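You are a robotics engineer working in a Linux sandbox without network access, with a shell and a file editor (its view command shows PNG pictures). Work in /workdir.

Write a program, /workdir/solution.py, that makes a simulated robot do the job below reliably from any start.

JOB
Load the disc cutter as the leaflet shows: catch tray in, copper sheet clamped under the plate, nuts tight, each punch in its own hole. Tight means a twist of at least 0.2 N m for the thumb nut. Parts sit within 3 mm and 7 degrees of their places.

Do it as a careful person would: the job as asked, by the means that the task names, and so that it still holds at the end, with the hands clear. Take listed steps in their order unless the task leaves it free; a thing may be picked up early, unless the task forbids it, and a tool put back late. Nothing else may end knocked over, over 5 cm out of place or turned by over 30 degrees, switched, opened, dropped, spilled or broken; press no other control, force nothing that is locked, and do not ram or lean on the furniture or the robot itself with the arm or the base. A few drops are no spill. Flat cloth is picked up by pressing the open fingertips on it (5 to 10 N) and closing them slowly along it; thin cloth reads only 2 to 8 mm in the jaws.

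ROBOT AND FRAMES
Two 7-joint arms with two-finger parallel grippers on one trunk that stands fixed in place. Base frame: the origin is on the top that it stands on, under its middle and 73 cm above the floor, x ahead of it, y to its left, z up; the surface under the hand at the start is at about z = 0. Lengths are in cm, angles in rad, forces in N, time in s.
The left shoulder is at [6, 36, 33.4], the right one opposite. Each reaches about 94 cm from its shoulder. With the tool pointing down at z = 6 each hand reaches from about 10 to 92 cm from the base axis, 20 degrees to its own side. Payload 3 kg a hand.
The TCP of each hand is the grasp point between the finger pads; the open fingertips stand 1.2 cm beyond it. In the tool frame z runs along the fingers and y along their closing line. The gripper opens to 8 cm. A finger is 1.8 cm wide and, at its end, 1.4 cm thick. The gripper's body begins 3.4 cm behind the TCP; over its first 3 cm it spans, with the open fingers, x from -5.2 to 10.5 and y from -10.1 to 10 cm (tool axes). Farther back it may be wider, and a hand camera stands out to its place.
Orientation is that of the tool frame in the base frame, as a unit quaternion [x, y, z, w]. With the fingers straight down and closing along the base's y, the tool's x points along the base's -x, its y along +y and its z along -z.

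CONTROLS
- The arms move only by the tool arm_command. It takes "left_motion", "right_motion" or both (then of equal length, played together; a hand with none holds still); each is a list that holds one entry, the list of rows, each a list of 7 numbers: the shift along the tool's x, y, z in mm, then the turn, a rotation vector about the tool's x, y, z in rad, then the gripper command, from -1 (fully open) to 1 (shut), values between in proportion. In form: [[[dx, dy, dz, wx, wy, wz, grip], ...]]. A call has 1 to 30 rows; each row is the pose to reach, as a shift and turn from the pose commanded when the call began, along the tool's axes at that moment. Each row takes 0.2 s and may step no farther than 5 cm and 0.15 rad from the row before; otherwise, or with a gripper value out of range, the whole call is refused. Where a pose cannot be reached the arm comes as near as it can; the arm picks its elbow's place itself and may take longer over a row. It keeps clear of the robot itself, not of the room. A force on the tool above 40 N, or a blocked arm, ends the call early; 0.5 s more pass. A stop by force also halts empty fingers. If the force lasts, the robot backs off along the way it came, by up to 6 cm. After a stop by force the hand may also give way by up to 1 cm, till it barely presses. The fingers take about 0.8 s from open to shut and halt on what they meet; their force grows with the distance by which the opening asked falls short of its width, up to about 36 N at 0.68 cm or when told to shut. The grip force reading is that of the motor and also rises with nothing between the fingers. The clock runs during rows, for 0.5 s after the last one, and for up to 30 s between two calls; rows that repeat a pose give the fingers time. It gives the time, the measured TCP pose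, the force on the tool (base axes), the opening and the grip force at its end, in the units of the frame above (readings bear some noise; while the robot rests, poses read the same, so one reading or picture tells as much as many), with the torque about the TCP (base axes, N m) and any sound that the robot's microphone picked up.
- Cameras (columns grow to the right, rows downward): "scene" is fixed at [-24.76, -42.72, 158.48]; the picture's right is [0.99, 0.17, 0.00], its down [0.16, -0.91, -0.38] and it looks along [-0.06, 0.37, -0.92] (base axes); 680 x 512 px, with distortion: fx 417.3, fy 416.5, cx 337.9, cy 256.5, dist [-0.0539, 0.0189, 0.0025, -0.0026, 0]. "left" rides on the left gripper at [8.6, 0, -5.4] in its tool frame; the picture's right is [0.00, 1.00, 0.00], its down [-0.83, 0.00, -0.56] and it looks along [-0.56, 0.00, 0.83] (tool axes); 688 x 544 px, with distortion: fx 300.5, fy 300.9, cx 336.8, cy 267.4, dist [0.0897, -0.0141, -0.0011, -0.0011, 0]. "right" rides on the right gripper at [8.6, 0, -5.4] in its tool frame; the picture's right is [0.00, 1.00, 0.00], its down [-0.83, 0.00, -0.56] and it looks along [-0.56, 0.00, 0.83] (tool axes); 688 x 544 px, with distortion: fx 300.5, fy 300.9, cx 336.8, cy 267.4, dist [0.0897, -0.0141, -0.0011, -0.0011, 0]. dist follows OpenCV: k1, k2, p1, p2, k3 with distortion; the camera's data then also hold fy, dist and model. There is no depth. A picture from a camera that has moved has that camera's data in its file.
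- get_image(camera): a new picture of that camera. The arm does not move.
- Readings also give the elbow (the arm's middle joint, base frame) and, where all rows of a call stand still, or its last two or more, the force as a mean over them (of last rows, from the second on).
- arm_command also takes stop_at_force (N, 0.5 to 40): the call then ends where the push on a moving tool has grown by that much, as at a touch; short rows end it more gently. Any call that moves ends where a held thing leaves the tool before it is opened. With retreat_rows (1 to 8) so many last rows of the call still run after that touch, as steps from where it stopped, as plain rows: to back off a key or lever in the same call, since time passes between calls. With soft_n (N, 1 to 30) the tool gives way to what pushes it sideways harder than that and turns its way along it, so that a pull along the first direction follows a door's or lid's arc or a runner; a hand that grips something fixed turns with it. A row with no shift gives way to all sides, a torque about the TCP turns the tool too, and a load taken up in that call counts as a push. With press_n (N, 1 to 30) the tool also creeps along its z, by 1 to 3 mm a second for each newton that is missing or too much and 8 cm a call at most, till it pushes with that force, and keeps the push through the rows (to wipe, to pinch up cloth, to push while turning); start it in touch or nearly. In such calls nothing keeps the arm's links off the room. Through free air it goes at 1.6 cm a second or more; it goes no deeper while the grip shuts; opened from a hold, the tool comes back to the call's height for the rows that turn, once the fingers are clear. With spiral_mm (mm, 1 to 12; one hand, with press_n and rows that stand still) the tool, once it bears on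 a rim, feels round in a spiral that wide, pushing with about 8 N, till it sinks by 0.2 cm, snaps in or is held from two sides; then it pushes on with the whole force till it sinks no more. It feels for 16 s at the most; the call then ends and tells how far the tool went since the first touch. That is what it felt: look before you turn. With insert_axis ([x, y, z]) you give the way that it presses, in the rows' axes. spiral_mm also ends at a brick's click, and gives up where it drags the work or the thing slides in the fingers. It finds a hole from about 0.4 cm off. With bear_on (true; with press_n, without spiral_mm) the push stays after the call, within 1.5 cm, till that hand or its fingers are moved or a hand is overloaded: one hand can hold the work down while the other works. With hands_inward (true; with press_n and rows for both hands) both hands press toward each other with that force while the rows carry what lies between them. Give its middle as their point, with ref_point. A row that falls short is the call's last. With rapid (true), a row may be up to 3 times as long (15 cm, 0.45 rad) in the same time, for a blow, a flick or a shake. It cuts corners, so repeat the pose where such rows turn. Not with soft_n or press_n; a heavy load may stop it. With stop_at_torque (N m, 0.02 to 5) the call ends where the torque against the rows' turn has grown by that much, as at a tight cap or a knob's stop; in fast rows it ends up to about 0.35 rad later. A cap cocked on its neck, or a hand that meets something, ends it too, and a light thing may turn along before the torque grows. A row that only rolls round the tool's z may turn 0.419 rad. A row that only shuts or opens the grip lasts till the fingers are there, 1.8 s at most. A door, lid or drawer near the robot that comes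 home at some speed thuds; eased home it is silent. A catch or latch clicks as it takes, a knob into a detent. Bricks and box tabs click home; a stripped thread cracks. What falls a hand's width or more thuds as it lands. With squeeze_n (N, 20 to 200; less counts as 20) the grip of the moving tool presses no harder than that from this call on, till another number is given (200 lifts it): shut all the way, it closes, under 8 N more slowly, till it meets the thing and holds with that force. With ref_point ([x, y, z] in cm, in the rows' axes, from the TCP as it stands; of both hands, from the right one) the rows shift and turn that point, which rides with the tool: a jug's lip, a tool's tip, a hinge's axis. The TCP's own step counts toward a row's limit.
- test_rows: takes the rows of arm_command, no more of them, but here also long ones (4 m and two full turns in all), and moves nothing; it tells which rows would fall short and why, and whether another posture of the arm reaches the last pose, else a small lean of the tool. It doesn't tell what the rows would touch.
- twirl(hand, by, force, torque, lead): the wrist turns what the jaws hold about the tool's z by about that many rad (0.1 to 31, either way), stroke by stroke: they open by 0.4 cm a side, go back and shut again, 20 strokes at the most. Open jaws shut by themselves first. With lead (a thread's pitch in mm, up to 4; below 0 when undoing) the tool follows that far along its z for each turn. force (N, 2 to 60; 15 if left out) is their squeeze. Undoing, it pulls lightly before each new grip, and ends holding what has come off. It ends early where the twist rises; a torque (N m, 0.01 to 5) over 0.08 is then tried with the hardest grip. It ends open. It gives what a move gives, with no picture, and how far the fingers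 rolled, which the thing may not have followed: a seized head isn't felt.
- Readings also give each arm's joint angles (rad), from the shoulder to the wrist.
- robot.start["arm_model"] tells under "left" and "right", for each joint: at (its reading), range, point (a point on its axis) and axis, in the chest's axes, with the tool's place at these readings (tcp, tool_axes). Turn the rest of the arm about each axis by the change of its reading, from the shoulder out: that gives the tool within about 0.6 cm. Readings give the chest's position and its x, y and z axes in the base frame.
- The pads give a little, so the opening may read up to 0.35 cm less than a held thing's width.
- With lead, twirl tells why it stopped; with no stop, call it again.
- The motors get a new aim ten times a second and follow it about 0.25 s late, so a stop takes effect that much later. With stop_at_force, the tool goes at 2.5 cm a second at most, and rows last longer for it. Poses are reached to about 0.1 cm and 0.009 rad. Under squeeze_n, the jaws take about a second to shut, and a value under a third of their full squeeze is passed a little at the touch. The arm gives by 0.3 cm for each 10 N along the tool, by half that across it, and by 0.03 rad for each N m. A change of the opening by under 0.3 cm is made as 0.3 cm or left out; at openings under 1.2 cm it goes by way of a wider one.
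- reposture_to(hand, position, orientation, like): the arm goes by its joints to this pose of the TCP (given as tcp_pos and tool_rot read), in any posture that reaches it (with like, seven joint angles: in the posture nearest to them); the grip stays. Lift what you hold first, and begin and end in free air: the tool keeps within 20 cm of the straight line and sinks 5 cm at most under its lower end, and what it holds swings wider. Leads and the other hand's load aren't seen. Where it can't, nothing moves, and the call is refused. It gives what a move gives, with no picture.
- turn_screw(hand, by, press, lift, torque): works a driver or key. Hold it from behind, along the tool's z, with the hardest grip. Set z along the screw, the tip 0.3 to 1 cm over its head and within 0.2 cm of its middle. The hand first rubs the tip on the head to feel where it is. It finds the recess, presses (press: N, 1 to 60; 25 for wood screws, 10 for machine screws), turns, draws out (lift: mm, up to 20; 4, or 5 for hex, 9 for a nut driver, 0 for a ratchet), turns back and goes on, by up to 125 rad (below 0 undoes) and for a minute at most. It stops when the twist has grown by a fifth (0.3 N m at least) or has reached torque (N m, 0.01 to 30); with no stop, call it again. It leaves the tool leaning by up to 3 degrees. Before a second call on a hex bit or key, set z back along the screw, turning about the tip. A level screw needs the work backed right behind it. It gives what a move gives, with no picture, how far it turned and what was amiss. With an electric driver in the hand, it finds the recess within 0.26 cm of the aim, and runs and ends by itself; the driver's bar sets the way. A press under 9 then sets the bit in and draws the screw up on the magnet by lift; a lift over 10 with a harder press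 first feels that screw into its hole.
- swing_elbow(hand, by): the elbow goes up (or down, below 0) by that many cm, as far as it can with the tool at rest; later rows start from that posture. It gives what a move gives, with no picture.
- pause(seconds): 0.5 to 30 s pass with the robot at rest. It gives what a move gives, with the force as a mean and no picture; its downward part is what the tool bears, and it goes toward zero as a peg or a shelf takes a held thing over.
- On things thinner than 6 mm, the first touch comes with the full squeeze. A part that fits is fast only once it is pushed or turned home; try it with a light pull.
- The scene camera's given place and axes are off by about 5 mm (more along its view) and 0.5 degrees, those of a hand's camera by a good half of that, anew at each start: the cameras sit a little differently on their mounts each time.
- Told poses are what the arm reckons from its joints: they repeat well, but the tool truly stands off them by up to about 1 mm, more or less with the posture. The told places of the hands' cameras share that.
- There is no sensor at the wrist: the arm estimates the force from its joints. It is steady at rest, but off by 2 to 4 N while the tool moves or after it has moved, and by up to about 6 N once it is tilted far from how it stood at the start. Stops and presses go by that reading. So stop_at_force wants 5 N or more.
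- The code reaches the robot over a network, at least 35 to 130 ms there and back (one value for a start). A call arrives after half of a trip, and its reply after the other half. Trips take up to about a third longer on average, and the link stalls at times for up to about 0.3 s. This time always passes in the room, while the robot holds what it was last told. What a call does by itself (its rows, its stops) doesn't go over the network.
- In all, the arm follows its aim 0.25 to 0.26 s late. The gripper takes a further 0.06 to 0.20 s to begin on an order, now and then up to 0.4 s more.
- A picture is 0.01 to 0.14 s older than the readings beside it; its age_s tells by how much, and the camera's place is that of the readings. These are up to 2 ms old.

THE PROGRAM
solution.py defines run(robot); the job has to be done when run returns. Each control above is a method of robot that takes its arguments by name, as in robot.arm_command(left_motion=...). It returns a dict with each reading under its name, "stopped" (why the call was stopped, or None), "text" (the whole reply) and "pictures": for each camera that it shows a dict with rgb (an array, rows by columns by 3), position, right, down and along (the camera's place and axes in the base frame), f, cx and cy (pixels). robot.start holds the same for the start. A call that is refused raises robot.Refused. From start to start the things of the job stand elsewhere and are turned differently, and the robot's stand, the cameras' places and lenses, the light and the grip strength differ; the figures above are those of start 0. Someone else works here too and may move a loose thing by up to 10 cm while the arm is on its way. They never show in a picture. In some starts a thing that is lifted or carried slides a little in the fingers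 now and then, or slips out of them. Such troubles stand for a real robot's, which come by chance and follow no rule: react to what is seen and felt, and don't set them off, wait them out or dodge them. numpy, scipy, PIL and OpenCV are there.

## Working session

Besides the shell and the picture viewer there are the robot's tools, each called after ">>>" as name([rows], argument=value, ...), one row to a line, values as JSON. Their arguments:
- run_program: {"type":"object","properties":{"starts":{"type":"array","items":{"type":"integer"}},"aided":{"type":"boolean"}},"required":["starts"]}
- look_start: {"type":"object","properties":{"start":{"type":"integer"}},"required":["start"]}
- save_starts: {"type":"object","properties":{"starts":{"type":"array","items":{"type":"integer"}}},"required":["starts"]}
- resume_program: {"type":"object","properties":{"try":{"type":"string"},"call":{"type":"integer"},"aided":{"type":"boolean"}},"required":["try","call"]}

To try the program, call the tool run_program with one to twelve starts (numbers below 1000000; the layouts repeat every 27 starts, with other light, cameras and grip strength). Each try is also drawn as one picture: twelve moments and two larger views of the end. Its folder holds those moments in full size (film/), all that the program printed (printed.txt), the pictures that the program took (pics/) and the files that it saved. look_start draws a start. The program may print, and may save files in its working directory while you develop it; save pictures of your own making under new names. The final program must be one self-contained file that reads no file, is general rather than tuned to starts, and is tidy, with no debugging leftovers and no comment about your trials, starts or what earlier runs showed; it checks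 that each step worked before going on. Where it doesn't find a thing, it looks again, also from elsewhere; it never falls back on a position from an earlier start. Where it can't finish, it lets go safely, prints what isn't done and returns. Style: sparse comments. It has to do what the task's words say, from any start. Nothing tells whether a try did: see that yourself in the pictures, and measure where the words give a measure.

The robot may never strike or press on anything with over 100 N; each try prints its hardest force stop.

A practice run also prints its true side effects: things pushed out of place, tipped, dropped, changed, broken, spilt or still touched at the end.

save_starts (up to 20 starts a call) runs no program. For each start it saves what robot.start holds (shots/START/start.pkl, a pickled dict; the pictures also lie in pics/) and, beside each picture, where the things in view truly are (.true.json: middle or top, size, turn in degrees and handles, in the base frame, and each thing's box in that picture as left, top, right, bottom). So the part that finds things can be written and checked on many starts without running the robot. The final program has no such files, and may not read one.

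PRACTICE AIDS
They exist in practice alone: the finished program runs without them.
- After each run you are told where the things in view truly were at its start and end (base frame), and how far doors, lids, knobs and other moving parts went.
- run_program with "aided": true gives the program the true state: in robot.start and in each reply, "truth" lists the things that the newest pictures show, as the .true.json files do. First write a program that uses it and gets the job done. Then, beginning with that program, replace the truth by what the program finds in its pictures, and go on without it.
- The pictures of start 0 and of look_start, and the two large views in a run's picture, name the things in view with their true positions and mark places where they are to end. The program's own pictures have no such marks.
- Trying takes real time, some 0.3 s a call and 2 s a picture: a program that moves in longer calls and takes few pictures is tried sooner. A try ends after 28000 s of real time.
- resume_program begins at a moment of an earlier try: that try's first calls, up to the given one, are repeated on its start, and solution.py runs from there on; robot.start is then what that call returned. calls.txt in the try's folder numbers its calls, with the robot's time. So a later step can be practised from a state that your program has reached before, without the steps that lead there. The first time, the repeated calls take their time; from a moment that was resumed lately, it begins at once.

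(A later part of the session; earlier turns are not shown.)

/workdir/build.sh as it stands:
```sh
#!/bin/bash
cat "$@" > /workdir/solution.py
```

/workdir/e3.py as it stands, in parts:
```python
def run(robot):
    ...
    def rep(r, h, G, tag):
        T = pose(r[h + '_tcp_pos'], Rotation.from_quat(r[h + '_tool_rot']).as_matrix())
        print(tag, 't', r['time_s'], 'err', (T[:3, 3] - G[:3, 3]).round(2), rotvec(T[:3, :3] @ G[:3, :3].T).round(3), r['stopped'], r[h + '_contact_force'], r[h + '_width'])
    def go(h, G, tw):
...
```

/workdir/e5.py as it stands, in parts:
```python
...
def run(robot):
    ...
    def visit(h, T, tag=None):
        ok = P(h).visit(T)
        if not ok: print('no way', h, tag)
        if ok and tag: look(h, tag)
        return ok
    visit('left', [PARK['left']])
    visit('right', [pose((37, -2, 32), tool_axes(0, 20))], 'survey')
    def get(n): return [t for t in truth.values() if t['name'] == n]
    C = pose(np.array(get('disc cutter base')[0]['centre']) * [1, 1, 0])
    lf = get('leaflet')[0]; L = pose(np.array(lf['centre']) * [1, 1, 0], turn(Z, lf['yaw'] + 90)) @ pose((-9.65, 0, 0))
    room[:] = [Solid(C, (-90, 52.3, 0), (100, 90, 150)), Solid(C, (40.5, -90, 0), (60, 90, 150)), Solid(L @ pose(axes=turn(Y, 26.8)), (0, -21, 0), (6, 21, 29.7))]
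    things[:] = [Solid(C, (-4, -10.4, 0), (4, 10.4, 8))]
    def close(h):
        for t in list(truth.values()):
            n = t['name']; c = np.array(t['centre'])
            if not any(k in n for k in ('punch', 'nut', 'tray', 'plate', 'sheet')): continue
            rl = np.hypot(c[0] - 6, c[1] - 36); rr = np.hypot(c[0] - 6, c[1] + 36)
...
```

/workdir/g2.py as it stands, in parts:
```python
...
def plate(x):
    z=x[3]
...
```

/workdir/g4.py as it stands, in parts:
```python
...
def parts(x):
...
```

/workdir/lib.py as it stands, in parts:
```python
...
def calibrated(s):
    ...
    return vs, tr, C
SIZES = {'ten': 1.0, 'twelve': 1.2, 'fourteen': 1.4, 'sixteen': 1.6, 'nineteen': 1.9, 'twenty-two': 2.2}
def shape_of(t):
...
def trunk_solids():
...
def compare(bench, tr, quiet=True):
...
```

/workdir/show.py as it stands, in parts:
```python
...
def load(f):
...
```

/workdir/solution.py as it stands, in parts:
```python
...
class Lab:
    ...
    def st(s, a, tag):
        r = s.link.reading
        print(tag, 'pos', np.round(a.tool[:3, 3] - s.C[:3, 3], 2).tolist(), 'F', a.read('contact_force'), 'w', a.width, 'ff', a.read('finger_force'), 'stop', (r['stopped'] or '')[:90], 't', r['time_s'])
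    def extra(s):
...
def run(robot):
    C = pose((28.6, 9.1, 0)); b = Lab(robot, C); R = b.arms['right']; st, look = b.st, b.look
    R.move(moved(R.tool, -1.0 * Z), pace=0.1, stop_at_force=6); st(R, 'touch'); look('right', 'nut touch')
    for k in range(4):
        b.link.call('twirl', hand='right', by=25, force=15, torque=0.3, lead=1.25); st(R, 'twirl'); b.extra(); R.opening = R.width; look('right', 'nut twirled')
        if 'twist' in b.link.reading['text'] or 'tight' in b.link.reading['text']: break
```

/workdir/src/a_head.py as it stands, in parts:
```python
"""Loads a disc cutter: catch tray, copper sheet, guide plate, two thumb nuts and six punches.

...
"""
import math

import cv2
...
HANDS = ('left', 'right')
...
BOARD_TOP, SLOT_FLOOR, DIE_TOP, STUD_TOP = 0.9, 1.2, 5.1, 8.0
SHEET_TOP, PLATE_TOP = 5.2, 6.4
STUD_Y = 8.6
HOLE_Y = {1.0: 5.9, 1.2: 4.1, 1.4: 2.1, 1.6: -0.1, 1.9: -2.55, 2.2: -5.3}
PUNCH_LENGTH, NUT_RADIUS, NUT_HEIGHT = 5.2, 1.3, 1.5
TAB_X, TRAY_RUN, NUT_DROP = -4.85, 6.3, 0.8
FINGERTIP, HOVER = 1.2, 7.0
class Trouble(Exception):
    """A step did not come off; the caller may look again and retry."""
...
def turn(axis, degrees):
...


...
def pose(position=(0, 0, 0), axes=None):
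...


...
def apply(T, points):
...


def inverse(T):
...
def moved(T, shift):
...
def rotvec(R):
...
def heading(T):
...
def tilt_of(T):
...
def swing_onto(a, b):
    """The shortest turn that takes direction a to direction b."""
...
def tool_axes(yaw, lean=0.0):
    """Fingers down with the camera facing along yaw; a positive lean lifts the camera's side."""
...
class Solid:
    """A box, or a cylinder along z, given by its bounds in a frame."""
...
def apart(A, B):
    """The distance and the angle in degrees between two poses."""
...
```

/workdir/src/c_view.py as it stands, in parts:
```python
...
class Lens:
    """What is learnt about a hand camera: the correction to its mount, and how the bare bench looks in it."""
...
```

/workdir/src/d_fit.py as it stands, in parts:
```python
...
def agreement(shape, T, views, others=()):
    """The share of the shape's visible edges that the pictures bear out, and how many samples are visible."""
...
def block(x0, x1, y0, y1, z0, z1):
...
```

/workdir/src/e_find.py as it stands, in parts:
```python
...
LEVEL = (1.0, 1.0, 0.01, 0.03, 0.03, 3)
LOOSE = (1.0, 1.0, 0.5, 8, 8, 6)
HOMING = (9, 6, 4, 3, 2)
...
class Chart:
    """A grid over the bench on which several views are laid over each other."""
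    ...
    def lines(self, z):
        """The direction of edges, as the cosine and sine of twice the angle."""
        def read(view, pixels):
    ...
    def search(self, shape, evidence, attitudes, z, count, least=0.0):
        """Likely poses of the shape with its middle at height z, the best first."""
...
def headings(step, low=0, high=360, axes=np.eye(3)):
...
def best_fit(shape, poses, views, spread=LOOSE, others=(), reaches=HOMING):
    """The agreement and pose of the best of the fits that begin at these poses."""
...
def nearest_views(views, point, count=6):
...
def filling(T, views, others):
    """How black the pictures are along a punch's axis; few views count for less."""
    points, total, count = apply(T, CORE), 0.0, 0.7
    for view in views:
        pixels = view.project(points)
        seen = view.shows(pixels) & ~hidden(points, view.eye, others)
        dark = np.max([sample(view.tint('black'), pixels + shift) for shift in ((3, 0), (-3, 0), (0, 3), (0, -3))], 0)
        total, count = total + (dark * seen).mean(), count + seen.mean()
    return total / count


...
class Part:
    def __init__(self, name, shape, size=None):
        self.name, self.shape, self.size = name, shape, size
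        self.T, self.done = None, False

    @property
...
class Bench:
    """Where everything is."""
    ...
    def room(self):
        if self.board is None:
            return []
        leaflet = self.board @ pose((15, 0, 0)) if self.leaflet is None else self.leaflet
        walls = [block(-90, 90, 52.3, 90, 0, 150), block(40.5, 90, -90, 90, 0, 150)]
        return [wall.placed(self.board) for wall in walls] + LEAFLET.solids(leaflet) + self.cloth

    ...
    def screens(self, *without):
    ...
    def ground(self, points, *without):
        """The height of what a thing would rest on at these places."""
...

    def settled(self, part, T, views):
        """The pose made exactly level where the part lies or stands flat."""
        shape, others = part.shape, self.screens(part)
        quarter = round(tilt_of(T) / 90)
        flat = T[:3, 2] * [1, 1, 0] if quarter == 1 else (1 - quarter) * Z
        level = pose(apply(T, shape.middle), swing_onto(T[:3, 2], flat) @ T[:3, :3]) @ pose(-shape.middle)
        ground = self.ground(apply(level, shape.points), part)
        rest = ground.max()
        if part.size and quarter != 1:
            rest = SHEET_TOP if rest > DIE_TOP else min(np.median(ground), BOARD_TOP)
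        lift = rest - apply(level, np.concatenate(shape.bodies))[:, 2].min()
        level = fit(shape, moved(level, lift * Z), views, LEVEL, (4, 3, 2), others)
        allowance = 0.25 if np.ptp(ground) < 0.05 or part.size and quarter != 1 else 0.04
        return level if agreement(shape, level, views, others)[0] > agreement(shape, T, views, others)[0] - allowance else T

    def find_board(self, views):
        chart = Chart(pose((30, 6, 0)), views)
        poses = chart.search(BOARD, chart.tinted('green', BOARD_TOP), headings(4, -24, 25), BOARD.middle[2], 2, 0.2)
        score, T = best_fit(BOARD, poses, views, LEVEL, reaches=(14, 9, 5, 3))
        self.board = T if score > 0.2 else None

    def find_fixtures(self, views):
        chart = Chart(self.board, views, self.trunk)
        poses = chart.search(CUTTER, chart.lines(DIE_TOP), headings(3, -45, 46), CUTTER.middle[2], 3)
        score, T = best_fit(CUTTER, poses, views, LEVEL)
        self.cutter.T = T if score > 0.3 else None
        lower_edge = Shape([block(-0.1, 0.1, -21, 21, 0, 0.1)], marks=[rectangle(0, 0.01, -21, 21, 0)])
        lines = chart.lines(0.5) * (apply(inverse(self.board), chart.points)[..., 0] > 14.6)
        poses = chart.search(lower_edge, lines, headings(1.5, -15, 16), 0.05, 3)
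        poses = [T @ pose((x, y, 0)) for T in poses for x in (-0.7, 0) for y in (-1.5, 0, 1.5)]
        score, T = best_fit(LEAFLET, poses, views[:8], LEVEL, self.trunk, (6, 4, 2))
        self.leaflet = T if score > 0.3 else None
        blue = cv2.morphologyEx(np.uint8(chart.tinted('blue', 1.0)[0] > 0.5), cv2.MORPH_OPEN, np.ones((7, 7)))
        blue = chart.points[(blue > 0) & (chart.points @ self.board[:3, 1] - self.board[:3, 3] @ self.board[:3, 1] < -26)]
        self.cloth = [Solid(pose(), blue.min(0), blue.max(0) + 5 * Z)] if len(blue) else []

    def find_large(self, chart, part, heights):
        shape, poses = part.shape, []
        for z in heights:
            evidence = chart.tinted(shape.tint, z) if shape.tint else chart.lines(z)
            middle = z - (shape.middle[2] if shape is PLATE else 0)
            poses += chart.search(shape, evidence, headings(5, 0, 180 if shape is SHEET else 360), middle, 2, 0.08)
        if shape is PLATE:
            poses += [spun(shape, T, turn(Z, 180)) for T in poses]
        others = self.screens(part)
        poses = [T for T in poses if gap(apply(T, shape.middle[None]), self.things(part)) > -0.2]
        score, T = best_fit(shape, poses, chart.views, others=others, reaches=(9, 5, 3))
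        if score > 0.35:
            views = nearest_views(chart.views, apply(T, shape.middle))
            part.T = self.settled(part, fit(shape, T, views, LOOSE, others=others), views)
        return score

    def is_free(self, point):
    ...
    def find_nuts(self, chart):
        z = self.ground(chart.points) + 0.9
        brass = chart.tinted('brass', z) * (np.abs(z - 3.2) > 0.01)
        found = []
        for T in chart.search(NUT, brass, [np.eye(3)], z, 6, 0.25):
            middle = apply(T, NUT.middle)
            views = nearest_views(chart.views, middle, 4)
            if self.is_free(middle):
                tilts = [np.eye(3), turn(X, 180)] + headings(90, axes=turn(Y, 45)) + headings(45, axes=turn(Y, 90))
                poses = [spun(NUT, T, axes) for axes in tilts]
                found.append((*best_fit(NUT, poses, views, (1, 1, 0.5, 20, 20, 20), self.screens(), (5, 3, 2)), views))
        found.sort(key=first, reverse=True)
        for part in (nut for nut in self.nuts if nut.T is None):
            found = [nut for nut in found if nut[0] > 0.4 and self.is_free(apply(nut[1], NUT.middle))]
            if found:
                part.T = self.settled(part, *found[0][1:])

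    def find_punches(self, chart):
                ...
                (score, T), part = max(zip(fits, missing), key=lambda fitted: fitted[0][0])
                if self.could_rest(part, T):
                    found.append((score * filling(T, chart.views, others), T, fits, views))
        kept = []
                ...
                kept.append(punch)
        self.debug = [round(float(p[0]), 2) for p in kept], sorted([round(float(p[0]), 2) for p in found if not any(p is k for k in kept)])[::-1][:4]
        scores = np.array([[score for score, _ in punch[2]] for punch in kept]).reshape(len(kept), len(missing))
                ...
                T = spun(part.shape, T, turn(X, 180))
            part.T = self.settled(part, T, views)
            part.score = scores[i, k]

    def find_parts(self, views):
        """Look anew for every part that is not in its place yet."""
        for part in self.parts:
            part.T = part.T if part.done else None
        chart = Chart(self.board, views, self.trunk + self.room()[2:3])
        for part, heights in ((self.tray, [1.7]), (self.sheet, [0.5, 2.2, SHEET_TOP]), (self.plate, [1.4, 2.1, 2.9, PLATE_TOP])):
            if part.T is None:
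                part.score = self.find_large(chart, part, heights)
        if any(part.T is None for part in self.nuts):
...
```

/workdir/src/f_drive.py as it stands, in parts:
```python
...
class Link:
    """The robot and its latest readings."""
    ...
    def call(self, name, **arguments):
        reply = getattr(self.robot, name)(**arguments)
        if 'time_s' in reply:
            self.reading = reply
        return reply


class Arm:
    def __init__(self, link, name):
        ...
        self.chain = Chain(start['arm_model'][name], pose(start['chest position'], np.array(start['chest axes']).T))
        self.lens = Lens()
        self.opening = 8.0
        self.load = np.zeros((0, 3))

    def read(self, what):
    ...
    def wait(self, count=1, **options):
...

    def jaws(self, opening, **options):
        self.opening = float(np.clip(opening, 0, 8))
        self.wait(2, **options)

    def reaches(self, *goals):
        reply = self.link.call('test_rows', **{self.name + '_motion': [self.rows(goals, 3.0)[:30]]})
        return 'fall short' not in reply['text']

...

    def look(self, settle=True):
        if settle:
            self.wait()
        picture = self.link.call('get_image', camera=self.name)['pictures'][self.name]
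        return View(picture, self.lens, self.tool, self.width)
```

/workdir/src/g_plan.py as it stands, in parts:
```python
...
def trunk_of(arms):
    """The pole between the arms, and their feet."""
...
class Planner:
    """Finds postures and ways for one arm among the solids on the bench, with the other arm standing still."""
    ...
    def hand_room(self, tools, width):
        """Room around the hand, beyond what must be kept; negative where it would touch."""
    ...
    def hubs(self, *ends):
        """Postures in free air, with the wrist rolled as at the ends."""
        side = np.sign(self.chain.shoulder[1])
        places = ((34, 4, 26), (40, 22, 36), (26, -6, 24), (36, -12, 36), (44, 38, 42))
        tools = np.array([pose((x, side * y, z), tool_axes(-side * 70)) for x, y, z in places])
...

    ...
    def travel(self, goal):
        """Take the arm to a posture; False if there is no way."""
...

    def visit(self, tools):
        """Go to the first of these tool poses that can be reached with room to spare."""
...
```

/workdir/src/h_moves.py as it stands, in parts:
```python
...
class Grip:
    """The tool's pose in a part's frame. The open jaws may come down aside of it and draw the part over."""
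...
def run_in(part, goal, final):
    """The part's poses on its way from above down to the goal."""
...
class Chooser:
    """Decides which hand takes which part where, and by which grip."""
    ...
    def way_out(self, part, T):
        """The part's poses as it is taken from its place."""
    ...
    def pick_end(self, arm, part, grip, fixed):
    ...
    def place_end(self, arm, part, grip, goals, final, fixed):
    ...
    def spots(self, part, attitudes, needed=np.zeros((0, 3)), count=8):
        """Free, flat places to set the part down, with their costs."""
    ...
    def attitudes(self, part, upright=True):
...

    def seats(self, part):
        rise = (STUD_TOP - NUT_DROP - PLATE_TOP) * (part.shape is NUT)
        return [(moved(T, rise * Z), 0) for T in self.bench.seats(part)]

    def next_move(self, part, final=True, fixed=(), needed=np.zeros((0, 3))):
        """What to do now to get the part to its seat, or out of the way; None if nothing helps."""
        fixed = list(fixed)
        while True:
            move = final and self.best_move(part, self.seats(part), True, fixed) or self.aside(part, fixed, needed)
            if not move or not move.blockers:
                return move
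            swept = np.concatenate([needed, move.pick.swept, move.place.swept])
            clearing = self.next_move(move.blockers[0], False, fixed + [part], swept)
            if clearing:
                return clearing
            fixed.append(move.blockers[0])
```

```bash
cd /workdir && python3 - <<'EOF'
p='src/f_drive.py'; s=open(p).read()
s=s.replace("""        self.lens = Lens()
        self.opening = 8.0
        self.load = np.zeros((0, 3))
""","""        self.side = np.sign(self.chain.shoulder[1])
        self.lens, self.other, self.rest = Lens(), None, None
        self.opening, self.load = 8.0, np.zeros((0, 3))
""")
s=s.replace("""        if 'time_s' in reply:
            self.reading = reply
        return reply
""","""        if 'time_s' in reply:
            self.reading = reply
        if 'left the tool' in (reply.get('stopped') or ''):
            raise Trouble('a part slipped out of the fingers')
        return reply
""")
s=s.replace("""    def jaws(self, opening, **options):
        self.opening = float(np.clip(opening, 0, 8))
        self.wait(2, **options)
""","""    def ease(self, *goals, pace=0.5, force=8):
        \"\"\"Straight moves that end at a touch; True if the tool got there.\"\"\"
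        stopped = self.move(*goals, pace=pace, rest=1, stop_at_force=force)
        if stopped and np.linalg.norm(self.read('contact_force')) < 0.4 * force and len(goals) == 1:
            self.move(*goals, pace=min(pace, 0.2), rest=1, stop_at_force=force)
        distance, angle = apart(self.tool, goals[-1])
        return distance < 0.3 and angle < 2

    def jaws(self, opening, **options):
        if opening != self.opening:
            self.opening = float(opening)
            self.wait(2, **options)
""")
s=s.replace("""    def look(self, settle=True):
        if settle:
            self.wait()
""","""    def look(self):
        self.wait()
""")
open(p,'w').write(s)

p='src/g_plan.py'; s=open(p).read()
old=s[s.index("    def visit(self, tools):"):]
new='''    def lookouts(self, tools):
        """Postures for those of the tool poses that can be reached with room to spare."""
        tools = np.array(tools)
        postures, worth = self.postures(tools[:, None])
        return list(postures[(worth > 0) & (self.hand_room(tools, 8) > 0.8)])
'''
s=s.replace(old,new).replace("        side = np.sign(self.chain.shoulder[1])\n","        side = self.arm.side\n")
open(p,'w').write(s)

p='src/e_find.py'; s=open(p).read()
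s=s.replace("        self.T, self.done = None, False\n","        self.T, self.home, self.score, self.done = None, None, 0.0, False\n")
s=s.replace("""        if self.board is None:
            return []
        leaflet""","""        if self.board is None:
            return [block(-90, 120, 56, 90, 0, 150), block(44, 120, -90, 90, 0, 27), block(0, 44, -90, 90, 0, 11)]
        leaflet""")
old=s[s.index("    def find_fixtures(self, views):"):s.index("        lower_edge = ")]
new='''    def seats(self, part):
        """Where the part belongs."""
        if part.shape is NUT:
            studs = [self.cutter.T @ pose((0, y, PLATE_TOP)) for y in (STUD_Y, -STUD_Y)]
            others = [nut for nut in self.nuts if nut.done and nut is not part]
            return [T for T in studs if all(apart(T, nut.T)[0] > 3 for nut in others)]
        height = {TRAY: SLOT_FLOOR, SHEET: DIE_TOP}.get(part.shape, SHEET_TOP)
        return [self.cutter.T @ pose((0, HOLE_Y.get(part.size, 0), height))]

    def move_cutter(self, T):
        for part in self.parts:
            if part.done:
                part.T = T @ inverse(self.cutter.T) @ part.T
        self.cutter.T = T

    def face(self):
        """What shows best where the cutter is, and its pose in the cutter's frame."""
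        return (self.plate, pose(SHEET_TOP * Z)) if self.plate.done else (self.cutter, pose())

    def track_cutter(self, views, spread=(0.5, 0.5, 0.12, 0.1, 0.1, 2), reaches=HOMING):
        """Correct the cutter's pose; False if the views show that it isn't there."""
        face, offset = self.face()
        others = self.screens(face)
        T = fit(face.shape, self.cutter.T @ offset, views, spread, reaches, others)
        score, count = agreement(face.shape, T, views, others)
        if count > 50 and score > 0.4:
            self.move_cutter(T @ inverse(offset))
        return count < 150 or score > 0.4

    def find_cutter(self, views):
        if self.cutter.T is not None and self.track_cutter(views, LEVEL):
            return True
        (face, offset), chart = self.face(), Chart(self.board, views, self.trunk)
        top = PLATE_TOP if self.plate.done else DIE_TOP
        poses = chart.search(face.shape, chart.lines(top), headings(3, -45, 46), apply(offset, face.shape.middle)[2], 3)
        score, T = best_fit(face.shape, poses, views, LEVEL)
        if score > 0.3:
            self.move_cutter(T @ inverse(offset))
        return score > 0.3

    def find_surroundings(self, views):
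        chart = Chart(self.board, views, self.trunk)
'''
s=s.replace(old,new)
s=s.replace("""            part.T = self.settled(part, fit(shape, T, views, LOOSE, others=others), views)
        return score
""","""            part.T, part.score = self.settled(part, fit(shape, T, views, LOOSE, others=others), views), score
""")
s=s.replace("""                part.T = self.settled(part, *found[0][1:])
""","""                part.T, part.score = self.settled(part, *found[0][1:]), found[0][0]
""")
s=s.replace("""            part.T = self.settled(part, T, views)
            part.score = scores[i, k]
""","""            part.T, part.score = self.settled(part, T, views), kept[i][0]
""")
i=s.index("        self.debug = "); j=s.index("\n",i); s=s[:i]+s[j+1:]
s=s.replace('''        """Look anew for every part that is not in its place yet."""
        for part in self.parts:
            part.T = part.T if part.done else None
''','''        """Look for every part whose place is not known."""
''')
s=s.replace("part.score = self.find_large(chart, part, heights)","self.find_large(chart, part, heights)")
s+='''
    def track(self, part, views):
        """Correct the pose of a part that lies about; False if the views don't show it there."""
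        level = min(tilt_of(part.T), abs(tilt_of(part.T) - 90)) < 0.8
        spread = (0.6, 0.6, 0.1, 0.3, 0.3, 4) if level else (0.5, 0.5, 0.2, 4, 4, 5)
        others = self.screens(part)
        part.T = fit(part.shape, part.T, views, spread, (14, *HOMING)[3 * (len(views) > 1):], others)
        part.score = agreement(part.shape, part.T, views[-1:], others)[0]
        return part.score > 0.4

    def check_seat(self, part, views):
        """Whether the views show the part in its seat. A nut may stand anywhere on its stud."""
        seat = min(self.seats(part), key=lambda T: apart(T, part.T)[0])
        others, round_ = self.screens(part), part.shape not in (TRAY, SHEET, PLATE)
        spread = (0.05, 0.05, 0.7, 2, 2, 1) if round_ else (0.4, 0.4, 0.05 + 0.5 * (part is self.plate), 0.5, 0.5, 3)
        poses = [part.T] + [moved(seat, z * Z) for z in ((0, 0.6, 1.2) if round_ else ())]
        part.score, part.T = best_fit(part.shape, poses, views, spread, others, (6, 4, 3, 2))
        x, y, z = (inverse(seat) @ part.T)[:3, 3]
        turned = 0 if round_ else abs((heading(part.T) - heading(seat) + 90) % 180 - 90)
        return (part.score > 0.35 and math.hypot(x, y) < 0.21 and max(turned, tilt_of(part.T)) < 4
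                and -0.35 < z < (1.25 if part.shape is NUT else 0.28))
'''
open(p,'w').write(s)
EOF
cat > src/i_job.py <<'EOF'


# ---------------------------------------------------------------- the job

REST = {'left': pose((46, 40, 45), tool_axes(0)), 'right': pose((38, -50, 40), tool_axes(0))}
OVERVIEWS = (((37, -2, 33), 0, 20), ((30, 8, 36), 0, 15), ((40, -18, 36), 20, 15))
SURVEY = (((2, 26, 30), 0, 20), ((14, 25, 30), 0, 8), ((-6, 9, 30), 180, 12), ((-8, -6, 26), 90, 5),
          ((3, 0, 15), 0, 0), ((0, 1, 15), 90, 0), ((-3, 0, 15), 180, 0))
SEARCH = (((0, 12, 22), 0, 5), ((20, 30, 32), -30, 0), ((-14, 0, 24), 135, 5), ((4, 30, 24), 150, 10), ((6, 2, 22), 45, 10))
ENTRY = {TRAY: 2.0, SHEET: STUD_TOP - DIE_TOP, PLATE: STUD_TOP - SHEET_TOP, NUT: NUT_DROP}
THREAD_PITCH, SNUG, TIGHT = 1.25, 0.03, 0.3


class Job:
    def __init__(self, robot):
        self.link = Link(robot)
        self.left, self.right = arms = [Arm(self.link, name) for name in HANDS]
        self.left.other, self.right.other = self.right, self.left
        self.bench = Bench(trunk_of(arms))
        self.chooser = Chooser(self.bench, arms[::-1])
        for arm in arms:
            arm.rest = self.planner(arm).postures(REST[arm.name][None, None])[0][0]
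        self.arm, self.held, self.grip = self.right, None, None
        self.tight = False

    # ---- moving and looking

    def planner(self, arm):
        return Planner(arm, arm.other, arm.other.joints, self.bench, [self.held])

    def park(self, arm):
        if np.abs(arm.joints - arm.rest).max() > 0.05 and not self.planner(arm).travel(arm.rest):
            raise Trouble(f'the {arm.name} arm found no way back')

    def go(self, arm, posture):
        self.park(arm.other)
        self.arm = arm
        return self.planner(arm).travel(posture)

    def view_from(self, tools, *arms):
        """A list with the view from the first of these tool poses that an arm gets to, or an empty one."""
        for arm in arms or (self.arm, self.arm.other):
            for posture in Planner(arm, arm.other, arm.other.rest, self.bench).lookouts(tools)[:3]:
                if self.go(arm, posture):
                    arm.jaws(8)
                    return [arm.look()]
        return []

    def tour(self, stations):
        views = []
        for arm in (self.arm, self.arm.other):
            for (x, y, z), yaw, lean in stations:
                tools = [self.bench.board @ pose((x + dx, arm.side * (y - dy), z + dz), tool_axes(-arm.side * yaw, lean))
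                         for dx, dy, dz in ((0, 0, 0), (0, 0, 3), (3, 3, 3), (-4, 3, 3), (6, 6, 3), (10, 6, 3))]
                views += self.view_from(tools, arm)
        return views

    def close_views(self, part):
        """Views of a part from two sides; those of a lying punch face its ends."""
        along = math.degrees(math.atan2(part.T[1, 2], part.T[0, 2])) if tilt_of(part.T) > 10 else 0
        views = []
        for direction in (0, 180) if part.size and tilt_of(part.T) > 45 else (45, 135):
            views += self.view_from([pose(part.middle, tool_axes(along + direction + off, lean)) @ pose(-back * Z)
                                     for off in (0, 30, -30, 60, -60, 180) for lean in (-12, 8) for back in (10, 14)])
        return views

    def first_look(self):
        for arm in (self.left, self.right):
            arm.move(moved(arm.tool, max(1, 37 - arm.tool[2, 3]) * Z), pace=3)
        views = []
        for place, yaw, lean in OVERVIEWS:
            views += self.view_from([pose(place, tool_axes(yaw, lean))], self.right)
            if views and self.bench.find_board(views):
                return views
        raise Trouble('the work board was not found')

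    def survey(self):
        """Find everything that is not in its seat."""
        bench = self.bench
        views = (self.first_look() if bench.board is None else []) + self.tour(SURVEY)
        if not bench.find_cutter(views):
            views += self.tour(SEARCH)
            if not bench.find_cutter(views):
                raise Trouble('the cutter was not found')
        for lens in (self.left.lens, self.right.lens):
            if not lens.mount.any():
                fit(CUTTER, bench.cutter.T, [view for view in views if view.lens is lens], LEVEL, (12, 8, 5, 3, 2, 2), lens=lens)
        bench.track_cutter(views, LEVEL)
        bench.board = fit(BOARD, bench.board, views, LEVEL, (5, 3))
        bench.find_surroundings(views)
        near = nearest_views(views, bench.cutter.middle)
        for part in bench.parts:
            if part.T is not None and not part.done:
                part.done = part.tried and bench.check_seat(part, near)
                part.T = part.T if part.done else None
        bench.find_parts(views)
        if any(part.T is None for part in bench.parts):
            views += self.tour(SEARCH)
            bench.find_parts(views)
        doubtful = [part for part in bench.parts if part.T is not None and not part.done
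                    and (part.score < 0.5 or tilt_of(part.T) > (1 if part.size or part.shape is NUT else 20))]
        for part in doubtful:
            views += self.close_views(part)
        for part in doubtful:
            part.T = None
        if doubtful:
            bench.find_parts(views)
        if bench.sheet.home is None:
            bench.sheet.home = bench.sheet.T

    # ---- taking and putting

    def hold(self, T):
        """Note the pose that the held part has now."""
        self.held.T = T
        self.grip.tool = inverse(T) @ self.arm.tool
        self.arm.load = apply(inverse(self.grip.tool), self.held.shape.points[::2])

    def reach_for(self, arm, part, grip, end):
        """Bring the open jaws around the part."""
        bench, hover = self.bench, end.T @ grip.approach @ pose(-HOVER * Z)
        if not (self.go(arm, end.posture) and arm.reaches(end.T @ grip.approach)):
            self.chooser.barred.append((arm, hover))
            return False
        arm.jaws(grip.opening)
        part.T, views = end.T, []
        for _ in range(2):
            views.append(arm.look())
            if not bench.track(part, views):
                raise Trouble(f'the {part.name} is not where it was')
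            if len(views) == 1 and apart(part.T, end.T)[0] > 0.8:
                return False
            tool = part.T @ grip.approach
            if apart(tool, arm.tool)[0] > 0.07 and not arm.ease(*[tool @ pose(-4 * Z), tool][len(views) - 1:]):
                self.chooser.barred.append((arm, hover))
                raise Trouble(f'the fingers did not get around the {part.name}')
        return True

    def take(self, move):
        arm, part, grip = move.arm, move.part, move.grip
        if not self.reach_for(arm, part, grip, move.pick):
            return False
        arm.jaws(0, squeeze_n=grip.squeeze)
        if part.size:
            same = min(self.bench.punches, key=lambda punch: abs(punch.size - 0.04 - arm.width))
            if arm.width > 0.7 and not same.done:
                part.T, same.T = same.T, part.T
                part, grip.width = same, same.size
        if abs(arm.width - grip.width + 0.05) > 0.25:
            raise Trouble(f'the jaws did not shut properly on the {part.name}')
        gripped = inverse(arm.tool) @ part.T @ grip.tool
        squared = pose(gripped[:3, 3] * [1, 0, 1], swing_onto(gripped[:3, 1], Y) @ gripped[:3, :3])
        self.held, self.grip, part.tried = part, copy.copy(grip), False
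        self.hold(arm.tool @ squared @ inverse(grip.tool))
        way = [T @ self.grip.tool for T in self.chooser.way_out(part, part.T)]
        if not arm.ease(way[0], way[-1], force=18):
            raise Trouble(f'the {part.name} did not come free')
        return True

    def sight(self, final):
        """Measure how the part sits in the fingers, and where the cutter is."""
        arm, part, bench = self.arm, self.held, self.bench
        views = [arm.look()]
        if arm.width < self.grip.width - 0.5:
            raise Trouble(f'the {part.name} is no longer in the fingers')
        T = arm.tool @ inverse(self.grip.tool)
        steady = fit(part.shape, T, views, (0.08, 0.03, 0.04, 0.3, 2, 0.3), (4, 3, 2), frame=arm.tool)
        starts = [arm.tool @ pose(shift, turn(Y, tilt)) @ inverse(self.grip.tool)
                  for shift, tilt in ((0 * X, 0), (0.7 * X, 0), (-0.7 * X, 0), (0.7 * Z, 0), (0 * X, 15), (0 * X, -15))]
        fits = [fit(part.shape, T, views, (0.8, 0.04, 0.8, 0.5, 15, 0.5), (14, *HOMING), frame=arm.tool) for T in starts]
        scores = [agreement(part.shape, T, views)[0] - 0.1 * (T is not steady) for T in [steady] + fits]
        if max(scores) < 0.25:
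            raise Trouble(f'the {part.name} does not show in the fingers')
        self.hold(([steady] + fits)[np.argmax(scores)])
        if final and not bench.track_cutter(views, reaches=(6, 4, 3, 2)):
            raise Trouble('the cutter is not where it was')

    def lower(self, goal, final):
        """Bring the part down from just above the goal; True if it got there."""
        arm, part = self.arm, self.held
        tool = goal @ self.grip.tool

        def short():
            return arm.tool[2, 3] - tool[2, 3]

        if final and part is self.bench.tray:
            front, _, home = (T @ self.grip.tool for T in run_in(part, goal, final)[-3:])
            if arm.ease(front, pace=0.15) and (arm.ease(home, pace=0.25) or apart(arm.tool, home)[0] < 0.4):
                return True
            arm.ease(front, force=12)
            return False
        arm.ease(moved(tool, -(0.02 if part is self.bench.sheet else 0.12) * Z), pace=0.12, force=7)
        if final and short() > 0.35 and part is not self.bench.sheet:
            arm.wait(3, press_n=10, spiral_mm=3, insert_axis=(-arm.tool[2, :3]).tolist())
        return short() < 0.45

    def put(self, end, goals, final):
        """Set the held part down at the end that was planned, or at another goal if it has slid."""
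        arm, part, bench = self.arm, self.held, self.bench
        entry = (ENTRY.get(part.shape, PLATE_TOP - SHEET_TOP) if final else 0.6) + 0.6
        planned, failures = self.grip.tool, 0
        self.sight(False)
        for _ in range(10):
            if end is None or not all(np.less(apart(planned, self.grip.tool), (0.3, 5))):
                goals = self.chooser.seats(part) if final else goals
                end, planned = self.chooser.place_end(arm, part, self.grip, goals, final, bench.parts), self.grip.tool
                if end is None:
                    break
            if not self.go(arm, end.posture):
                break
            frame = inverse(bench.cutter.T)
            for look in range(4):
                self.sight(final)
                goal = bench.cutter.T @ frame @ end.T
                above = run_in(part, goal, final)[0] @ pose((entry - HOVER) * Z) @ self.grip.tool
                correction = apart(arm.tool, above)
                steady = all(np.less(apart(planned, self.grip.tool), (0.3, 5)))
                if not steady or not arm.ease(above) or look and correction[0] < 0.2 and correction[1] < 1.5:
                    break
            end.T = goal
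            if steady and apart(arm.tool, above)[0] < 0.2 and self.lower(goal, final):
                return self.release()
            arm.ease(run_in(part, goal, final)[0] @ planned, force=15)
            failures += steady
            if failures == 3:
                break
        raise Trouble(f'the {part.name} could not be set down where it should go')

    def release(self):
        arm, part = self.arm, self.held
        part.T = arm.tool @ inverse(self.grip.tool)
        self.held, arm.load = None, np.zeros((0, 3))
        arm.jaws(min(self.grip.width + 1.0, 8))
        arm.ease(arm.tool @ pose(-HOVER * Z), force=12)

    def inspect(self):
        """A view of the whole cutter from its front."""
        bench = self.bench
        tools = [bench.cutter.T @ pose((x, y, z), tool_axes(yaw, 0))
                 for yaw in (0, 25, -25, 180) for x, y, z in ((2, 0, 16), (2, -4, 16), (5, -6, 18))]
        views = self.view_from(tools)
        if not views or not bench.track_cutter(views):
            raise Trouble('the cutter could not be checked')
        return views

    def carry_out(self, move):
        if not self.take(move):
            return
        part, bench = self.held, self.bench
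        part.tried = move.final
        self.put(move.place if part is move.part or not move.final else None, move.goals, move.final)
        if move.final:
            part.done = bench.check_seat(part, self.inspect())
            found = part.done or part.score > 0.5
        else:
            part.T = bench.levelled(part, part.T)
            found = bench.track(part, [self.arm.look()])
        if not found:
            raise Trouble(f'the {part.name} did not stay where it was put')

    # ---- the nuts

    def screw(self, nut, torque):
        """Turn a nut down its stud till it takes this torque."""
        bench, grip = self.bench, Grip(pose(1.6 * Z, tool_axes(0)), 2 * NUT_RADIUS, play=1.4)
        ends = [(self.chooser.pick_end(arm, nut, grip, bench.parts), arm) for arm in (self.right, self.left)]
        end, arm = min((e for e in ends if e[0]), key=lambda e: e[0].cost + (e[1] is self.left), default=(None, None))
        if end is None or not self.go(arm, end.posture):
            raise Trouble('no hand gets to a nut on its stud')
        arm.jaws(grip.opening, squeeze_n=200)
        views = [arm.look()]
        if not (bench.track_cutter(views) and bench.check_seat(nut, views)):
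            nut.done = False
            raise Trouble('a nut is not on its stud')
        seat = min(bench.seats(nut), key=lambda T: apart(T, nut.T)[0])
        height = max(nut.T[2, 3] - seat[2, 3], 0) + 1.6
        if not arm.ease(pose(seat[:3, 3] + height * Z, end.T[:3, :3] @ grip.tool[:3, :3])):
            raise Trouble('the fingers did not get around a nut')
        for _ in range(5):
            reply = self.link.call('twirl', hand=arm.name, by=25, force=15, torque=torque, lead=THREAD_PITCH)
            arm.opening = arm.width
            height = arm.tool[2, 3] - seat[2, 3]
            if reply['stopped']:
                break
            if height < 1.6:
                arm.ease(moved(arm.tool, (1.9 - height) * Z))
        arm.ease(arm.tool @ pose(-HOVER * Z), force=12)
        views = [arm.look()]
        down = bench.track_cutter(views) and bench.check_seat(nut, views) and nut.T[2, 3] - self.bench.seats(nut)[0][2, 3] < 0.3
        if not (down and 'twist' in (reply['stopped'] or '')):
            raise Trouble('a nut did not screw down')

    def tighten(self):
        """Both nuts go down before either is tight, or the plate would tip up about the sheet's end."""
        one, two = self.bench.nuts
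        for nut, torque in ((two, SNUG), (one, SNUG), (one, TIGHT), (two, TIGHT), (one, TIGHT)):
            self.screw(nut, torque)
        self.tight = True

    # ---- the whole

    def step(self):
        """Do the next thing that is needed; False when all is done."""
        bench = self.bench
        for stage in ([bench.tray], [bench.sheet], [bench.plate], bench.nuts, bench.punches[::-1]):
            waiting = [part for part in stage if not part.done]
            if waiting:
                known = [part for part in waiting if part.T is not None]
                moves = (self.chooser.next_move(part) for part in known)
                move = next((move for move in moves if move), None)
                if move is None:
                    raise Trouble(f'the {waiting[0].name} ' + ('cannot be taken' if known else 'was not found'))
                self.carry_out(move)
                return True
            if stage is bench.nuts and not self.tight:
                self.tighten()
                return True
        return False

    def clear_hands(self):
        """Put down what is held, open the jaws and rise."""
        arm, part = self.arm, self.held
        if part and arm.width > self.grip.width - 0.5:
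            try:
                part.tried = False
                arm.ease(moved(arm.tool, 2 * Z), force=15)
                self.put(None, self.chooser.spots(part, self.chooser.attitudes(part), count=12), False)
            except Trouble:
                if arm.width > self.grip.width - 0.5:
                    arm.ease(moved(arm.tool, (1.4 - arm.tool[2, 3]) * Z), pace=0.2, force=6)
        self.held, arm.load = None, np.zeros((0, 3))
        if arm.opening == 0:
            arm.jaws(min(arm.width + 1.2, 8))
        if arm.tool[2, 3] < 14:
            back = arm.tool @ pose(-4 * Z)
            arm.ease(back, moved(back, max(14 - back[2, 3], 1) * Z), force=12)

    def undone(self):
        names = [part.name for part in self.bench.parts if not part.done]
        return [f'{name} not in place' for name in names] + ['nuts not tight'] * (not self.tight)

    def work(self):
        troubles, known = 0, False
        for _ in range(70):
            try:
                if not known:
                    self.clear_hands()
                    self.survey()
                    known = True
                if not self.step():
                    break
            except Trouble as trouble:
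                print(f'Looking again: {trouble}.')
                troubles, known = troubles + 1, False
                if troubles > 10:
                    break


def run(robot):
    job = Job(robot)
    job.work()
    try:
        job.clear_hands()
        job.park(job.arm)
    except Trouble as trouble:
        print(f'While leaving: {trouble}.')
    print('Not done: ' + ', '.join(job.undone()) + '.' if job.undone() else 'The disc cutter is loaded.')
EOF
python3 - <<'EOF'
p='/workdir/src/a_head.py'; s=open(p).read(); s=s.replace("import math\n","import copy\nimport math\n"); open(p,'w').write(s)
p='/workdir/src/e_find.py'; s=open(p).read()
s=s.replace("        self.T, self.home, self.score, self.done = None, None, 0.0, False\n","        self.T, self.home, self.score = None, None, 0.0\n        self.tried = self.done = False\n")
old=s[s.index("    def settled(self, part, T, views):"):s.index("    def find_board")]
new='''    def levelled(self, part, T):
        """The nearest pose in which the part lies or stands flat on what is under it."""
        shape, quarter = part.shape, round(tilt_of(T) / 90)
        flat = T[:3, 2] * [1, 1, 0] if quarter == 1 else (1 - quarter) * Z
        level = pose(apply(T, shape.middle), swing_onto(T[:3, 2], flat) @ T[:3, :3]) @ pose(-shape.middle)
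        rest = self.ground(apply(level, shape.points), part).max()
        if part.size and quarter != 1:
            rest = SHEET_TOP if rest > DIE_TOP else min(self.ground(level[None, :3, 3], part)[0], BOARD_TOP)
        return moved(level, (rest - apply(level, np.concatenate(shape.bodies))[:, 2].min()) * Z)

    def settled(self, part, T, views):
        """The pose made exactly level, unless the views show that the part leans."""
        shape, others = part.shape, self.screens(part)
        level = fit(shape, self.levelled(part, T), views, LEVEL, (4, 3, 2), others)
        even = np.ptp(self.ground(apply(level, 1.3 * (shape.points - shape.middle) + shape.middle), part)) < 0.05
        allowance = 0.25 if even or part.size and abs(T[2, 2]) > 0.7 else 0.04
        return level if agreement(shape, level, views, others)[0] > agreement(shape, T, views, others)[0] - allowance else T

'''
s=s.replace(old,new)
s=s.replace("        self.board = T if score > 0.2 else None\n","        self.board = T if score > 0.2 else None\n        return score > 0.2\n")
open(p,'w').write(s)
EOF
cat > z_debug.py <<'EOF'


import pickle, time, traceback
D = dict(n=0, truth=[], views=[], t0=time.process_time())
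SIZES = {'ten': 1.0, 'twelve': 1.2, 'fourteen': 1.4, 'sixteen': 1.6, 'nineteen': 1.9, 'twenty-two': 2.2}
def shape_of(t):
    n = t['name']
    return PUNCHES[SIZES[n.split()[0]]] if 'punch' in n else {'catch tray': TRAY, 'copper sheet': SHEET, 'guide plate': PLATE, 'thumb nut': NUT, 'disc cutter base': CUTTER}.get(n)
def say(*a):
    with open('log.txt', 'a') as f: print(f"[{D['n']} {D.get('t', 0):.0f}s cpu{time.process_time() - D['t0']:.0f}]", *a, file=f)
def r2(v, n=2): return np.round(np.asarray(v, float), n).tolist()
def err(p):
    if p.T is None: return f'{p.name}: none'
    ts = [t for t in D['truth'] if shape_of(t) is p.shape]
    s = f'{p.name} at{r2(p.middle - D["job"].bench.board[:3, 3], 1)} tilt {tilt_of(p.T):.0f} s{p.score:.2f}'
    if not ts: return s
    t = min(ts, key=lambda t: np.linalg.norm(p.middle - t['centre']))
    s += f' ERR{r2(p.middle - t["centre"])} truetilt {t["tilt"]}'
    if p.shape in (TRAY, PLATE, SHEET, CUTTER): s += f' dyaw {(heading(p.T) - t["yaw"]) % 180 - 90:.1f}'
    return s
_call = Link.call
def call(self, name, **kw):
    D['n'] += 1
    try: r = getattr(self.robot, name)(**kw)
    except self.robot.Refused as e:
        say('REFUSED', name, str(e)[:150]); raise
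    if 'truth' in r and name == 'get_image': D['truth'] = r['truth']
    if 'time_s' in r: D['t'] = r['time_s']
    if r.get('stopped') or name == 'twirl' or 'spiral_mm' in kw:
        a = D['job'].arm.name
        say('  stop', name, {k: v for k, v in kw.items() if k in ('stop_at_force', 'torque', 'press_n')}, '|', (r['stopped'] or '')[:110], '| tcp', r2(np.array(r[a + '_tcp_pos']) - D['job'].bench.board[:3, 3]) if D['job'].bench.board is not None else '', 'F', r[a + '_contact_force'], 'w', r[a + '_width'],
            [l[:150] for l in r['text'].splitlines() if not l.startswith(('left_', 'right_', 'chest', 'time_s', 'stopped'))][:3])
    if name == 'test_rows' and 'fall short' in r['text']: say('  test_rows', r['text'][:200])
    class Fake:
        def __getattr__(s, n): return lambda **k: r
    real, self.robot = self.robot, Fake()
    try: return _call(self, name, **kw)
    finally: self.robot = real
Link.call = call
_look = Arm.look
def look(self):
    v = _look(self); v.n = D['n']; j = D['job']; b = j.bench
    D['views'].append(dict(n=D['n'], hand=self.name, tool=v.tool, width=v.width, mount=self.lens.mount.copy(), white=self.lens.white, truth=D['truth'], tag=traceback.extract_stack()[-2].name,
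        held=j.held and b.parts.index(j.held), grip=j.held and j.grip.tool, joints=(j.left.joints, j.right.joints),
        state=dict(board=b.board, leaflet=b.leaflet, cutter=b.cutter.T, cloth=[(c.T, c.half) for c in b.cloth], parts=[(p.T, p.done) for p in b.parts])))
    return v
Arm.look = look
def wrap(cls, name, after, before=None):
    f = getattr(cls, name)
    def g(self, *a, **k):
        if before: before(self, *a, **k)
        r = f(self, *a, **k); after(self, r, *a, **k); return r
    setattr(cls, name, g)
def after_survey(j, r):
    b = j.bench; say('SURVEY', err(b.cutter), 'leaflet', None if b.leaflet is None else r2((inverse(b.board) @ b.leaflet)[:2, 3], 1))
    seen = {}
    for v in D['views'][-30:]:
        for t in v['truth']:
            if shape_of(t): seen[(t['name'], tuple(np.round(np.array(t['centre']) / 2)) if 'nut' in t['name'] else 0)] = t
    keep, D['truth'] = D['truth'], list(seen.values())
    for p in b.parts:
        if not p.done: say('   ', err(p))
    D['truth'] = keep
wrap(Job, 'survey', after_survey)
def lean_of(T): return f'yaw {math.degrees(math.atan2(-T[1, 0], -T[0, 0])):.0f} lean {math.degrees(math.asin(np.clip(T[2, 0], -1, 1))):.0f}'
wrap(Job, 'carry_out', lambda j, r, m: say('  ->', 'DONE' if m.part.done else 'not done', err(m.part)),
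     lambda j, m: say('MOVE', m.part.name, m.arm.name, 'final' if m.final else 'aside' + str(r2(m.place.T[:3, 3] - j.bench.board[:3, 3], 1)), f'cost {m.grip.cost:.1f}+{m.pick.cost:.1f}+{m.place.cost:.1f}', 'pick', lean_of(m.pick.T @ m.grip.tool), 'place', lean_of(m.place.T @ m.grip.tool), 'grip', r2(m.grip.tool[:3, 3]), m.grip.aside))
wrap(Bench, 'track', lambda b, r, p, v: say('  track', err(p)))
wrap(Bench, 'check_seat', lambda b, r, p, v: say('  seat', r, err(p), 'rel', r2((inverse(b.cutter.T) @ p.T)[:3, 3])))
def before_sight(j, final): D['g'] = j.grip.tool
def after_sight(j, r, final):
    p = j.held; d = inverse(j.grip.tool) @ D['g']
    say('  sight', err(p), 'change', r2((inverse(j.grip.tool) @ pose(p.shape.middle) - inverse(D['g']) @ pose(p.shape.middle))[:3, 3]), f'{math.degrees(rotvec(d[:3, :3])[1]):.1f}', 'w', j.arm.width, '| cutter', err(j.bench.cutter).split('ERR')[-1] if final else '')
wrap(Job, 'sight', after_sight, before_sight)
wrap(Job, 'lower', lambda j, r, g, f: say('  lower', r, 'short', r2(j.arm.tool[:3, 3] - (g @ j.grip.tool)[:3, 3]), 'F', r2(j.arm.read('contact_force'), 1)))
wrap(Planner, 'travel', lambda p, r, g: r or say('  NO WAY', p.arm.name, r2(p.arm.joints), r2(g)))
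_init = Job.__init__
def init(self, robot):
    D['job'] = self; _init(self, robot)
Job.__init__ = init
_tinit = Trouble.__init__
def tinit(self, *a): say('TROUBLE', *a); Exception.__init__(self, *a)
Trouble.__init__ = tinit
_run = run
def run(robot):
    try: _run(robot)
    finally:
        pickle.dump(dict(views=D['views'], start={k: v for k, v in robot.start.items() if k not in ('pictures',)}), open('views.pkl', 'wb')); say('END'); print(D['n'], 'calls', len(D['views']), 'pictures', D.get('t'), 's, cpu', round(time.process_time() - D['t0']))
EOF
cat > dev.sh <<'EOF'
#!/bin/bash
cd /workdir; ./build.sh src/*.py z_debug.py "$@"; python3 -m pyflakes solution.py 2>/dev/null | head; python3 -c "import ast;ast.parse(open('solution.py').read())"
EOF
chmod +x dev.sh; ./dev.sh; wc -l src/*.py | tail -1; python3 -c "
import pickle; d=pickle.load(open('shots/13/start.pkl','rb')); print(list(d))"
```

```text
 1745 total
['stopped', 'text', 'time_s', 'left_tcp_pos', 'left_tool_rot', 'left_contact_force', 'left_ft_torque', 'left_width', 'left_finger_force', 'left_joint angles', 'left_elbow', 'right_tcp_pos', 'right_tool_rot', 'right_contact_force', 'right_ft_torque', 'right_width', 'right_finger_force', 'right_joint angles', 'right_elbow', 'chest position', 'chest axes', 'pictures', 'arm_model']
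```

```bash
cd /workdir && cat > mkbench.py <<'EOF'
exec(open('lib.py').read())
for s in map(int,sys.argv[1:]):
    vs,tr,C=calibrated(s)
    b=Bench(trunk_solids()); b.find_board(vs[:1]); b.find_cutter(vs); b.find_surroundings([v for v in vs if v.tag in('survey','die')]); b.find_parts(vs)
    print(s,compare(b,tr),[round(float(p.score),2) for p in b.parts])
    pickle.dump(dict(board=b.board, leaflet=b.leaflet, cutter=b.cutter.T, cloth=[(c.T, c.half) for c in b.cloth], parts=[(p.T, p.done) for p in b.parts]),open(f'bench{s}.pkl','wb'))
EOF
cat >> lib.py <<'EOF'
class FakeRobot:
    class Refused(Exception): pass
    def __init__(s): s.start = pickle.load(open('/workdir/shots/13/start.pkl', 'rb'))
def job_from(state):
    j = Job(FakeRobot()); b = j.bench
    b.board, b.leaflet, b.cutter.T = state['board'], state['leaflet'], state['cutter']; b.cloth = [Solid(T, -h, h) for T, h in state['cloth']]
    for p, (T, d) in zip(b.parts, state['parts']): p.T, p.done = T, d
    b.sheet.home = b.sheet.T
    return j
def lean_of(T): return f'y{math.degrees(math.atan2(-T[1, 0], -T[0, 0])):.0f} l{math.degrees(math.asin(np.clip(T[2, 0], -1, 1))):.0f}'
def dry(j, verbose=True):
    b = j.bench; out = []
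    def carry_out(m):
        t = time.time() - j.t0
        if verbose or not m.final or m.cost > 3.5 or t > 8: out.append(f"{m.part.name} {m.arm.name[0]} {'' if m.final else 'ASIDE' + str((m.place.T[:3, 3] - b.board[:3, 3]).round().tolist()) + ' T%d' % tilt_of(m.place.T)} c{m.grip.cost:.1f}+{m.pick.cost:.1f}+{m.place.cost:.1f} {lean_of(m.pick.T @ m.grip.tool)}>{lean_of(m.place.T @ m.grip.tool)} {t:.0f}s")
        m.part.T, m.part.done = m.place.T, m.final; j.t0 = time.time()
    j.carry_out = carry_out; j.tight = True; j.t0 = time.time()
    try:
        for _ in range(30):
            if not j.step(): break
        else: out.append('LOOP')
    except Trouble as e: out.append(f'TROUBLE {e} {time.time() - j.t0:.0f}s')
    return out
EOF
cat > tdry.py <<'EOF'
exec(open('lib.py').read())
v=sys.argv[1]=='v'
for s in map(int,sys.argv[1+v:]):
    t=time.time(); out=dry(job_from(pickle.load(open(f'bench{s}.pkl','rb'))),v); print(s,f'{time.time()-t:.0f}s',*out,sep='\n    ',flush=True)
EOF
export OMP_NUM_THREADS=1 OPENBLAS_NUM_THREADS=1
python3 mkbench.py 5 1 0 10 7 26 > o1.txt 2>&1 & python3 mkbench.py 21 11 4 25 29 44 > o2.txt 2>&1; wait; cat o1.txt o2.txt | cut -c1-250; timeout 300 python3 tdry.py v 29
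```

```text
5 ['BAD thumb nut e[0.5, 0.16, 0.0] tilt 90/90 dy 0.0 s0.46', '16 mm punch top->[-1.0, -0.0] at x17'] [0.76, 0.84, 0.77, 0.76, 0.46, 0.75, 0.73, 0.63, 0.61, 0.68, 0.8]
1 ['16 mm punch top->[1.0, -0.0] at x-13', 'BAD 22 mm punch e[0.27, -0.47, -0.01] tilt 90/90 dy 0.0 s0.30'] [0.66, 0.89, 0.86, 0.82, 0.78, 0.67, 0.7, 0.69, 0.52, 0.54, 0.3]
0 [] [0.7, 0.9, 0.89, 0.88, 0.82, 0.69, 0.69, 0.75, 0.77, 0.74, 0.43]
10 [] [0.67, 0.82, 0.78, 0.78, 0.73, 0.58, 0.56, 0.48, 0.67, 0.68, 0.38]
7 ['14 mm punch top->[-1.0, 0.0] at x-13'] [0.72, 0.89, 0.86, 0.86, 0.83, 0.59, 0.73, 0.55, 0.76, 0.47, 0.78]
26 ['14 mm punch top->[-1.0, 0.0] at x-12'] [0.67, 0.91, 0.83, 0.89, 0.81, 0.65, 0.61, 0.56, 0.79, 0.72, 0.77]
21 ['19 mm punch top->[1.0, 0.1] at x17', '22 mm punch top->[-1.0, -0.0] at x-14'] [0.65, 0.91, 0.83, 0.9, 0.76, 0.56, 0.31, 0.75, 0.78, 0.61, 0.52]
11 ['BAD thumb nut e[-0.21, -0.29, -0.05] tilt 0/0 dy 0.0 s0.72'] [0.64, 0.6, 0.65, 0.72, 0.72, 0.41, 0.68, 0.55, 0.65, 0.53, 0.54]
4 ['16 mm punch top->[-1.0, -0.0] at x17', '22 mm punch top->[1.0, 0.1] at x17'] [0.75, 0.88, 0.82, 0.9, 0.75, 0.66, 0.64, 0.73, 0.48, 0.69, 0.46]
25 ['22 mm punch top->[1.0, -0.0] at x-13'] [0.73, 0.87, 0.83, 0.86, 0.85, 0.68, 0.73, 0.72, 0.78, 0.76, 0.54]
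29 [] [0.71, 0.78, 0.75, 0.8, 0.74, 0.6, 0.52, 0.5, 0.59, 0.57, 0.64]
44 ['22 mm punch top->[-1.0, -0.0] at x17'] [0.73, 0.8, 0.77, 0.85, 0.8, 0.65, 0.62, 0.68, 0.74, 0.63, 0.48]Traceback (most recent call last):
  File "/workdir/tdry.py", line 4, in <module>
    t=time.time(); out=dry(job_from(pickle.load(open(f'bench{s}.pkl','rb'))),v); print(s,f'{time.time()-t:.0f}s',*out,sep='\n    ',flush=True)
                           ~~~~~~~~^^^^^^^^^^^^^^^^^^^^^^^^^^^^^^^^^^^^^^^^^
  File "<string>", line 73, in job_from
  File "/workdir/src/i_job.py", line 22, in __init__
    arm.rest = self.planner(arm).postures(REST[arm.name][None, None])[0][0]
               ~~~~~~~~~~~~^^^^^
  File "/workdir/src/i_job.py", line 29, in planner
    return Planner(arm, arm.other, arm.other.joints, self.bench, [self.held])
                                                                  ^^^^^^^^^
AttributeError: 'Job' object has no attribute 'held'. Did you mean: 'hold'?
```

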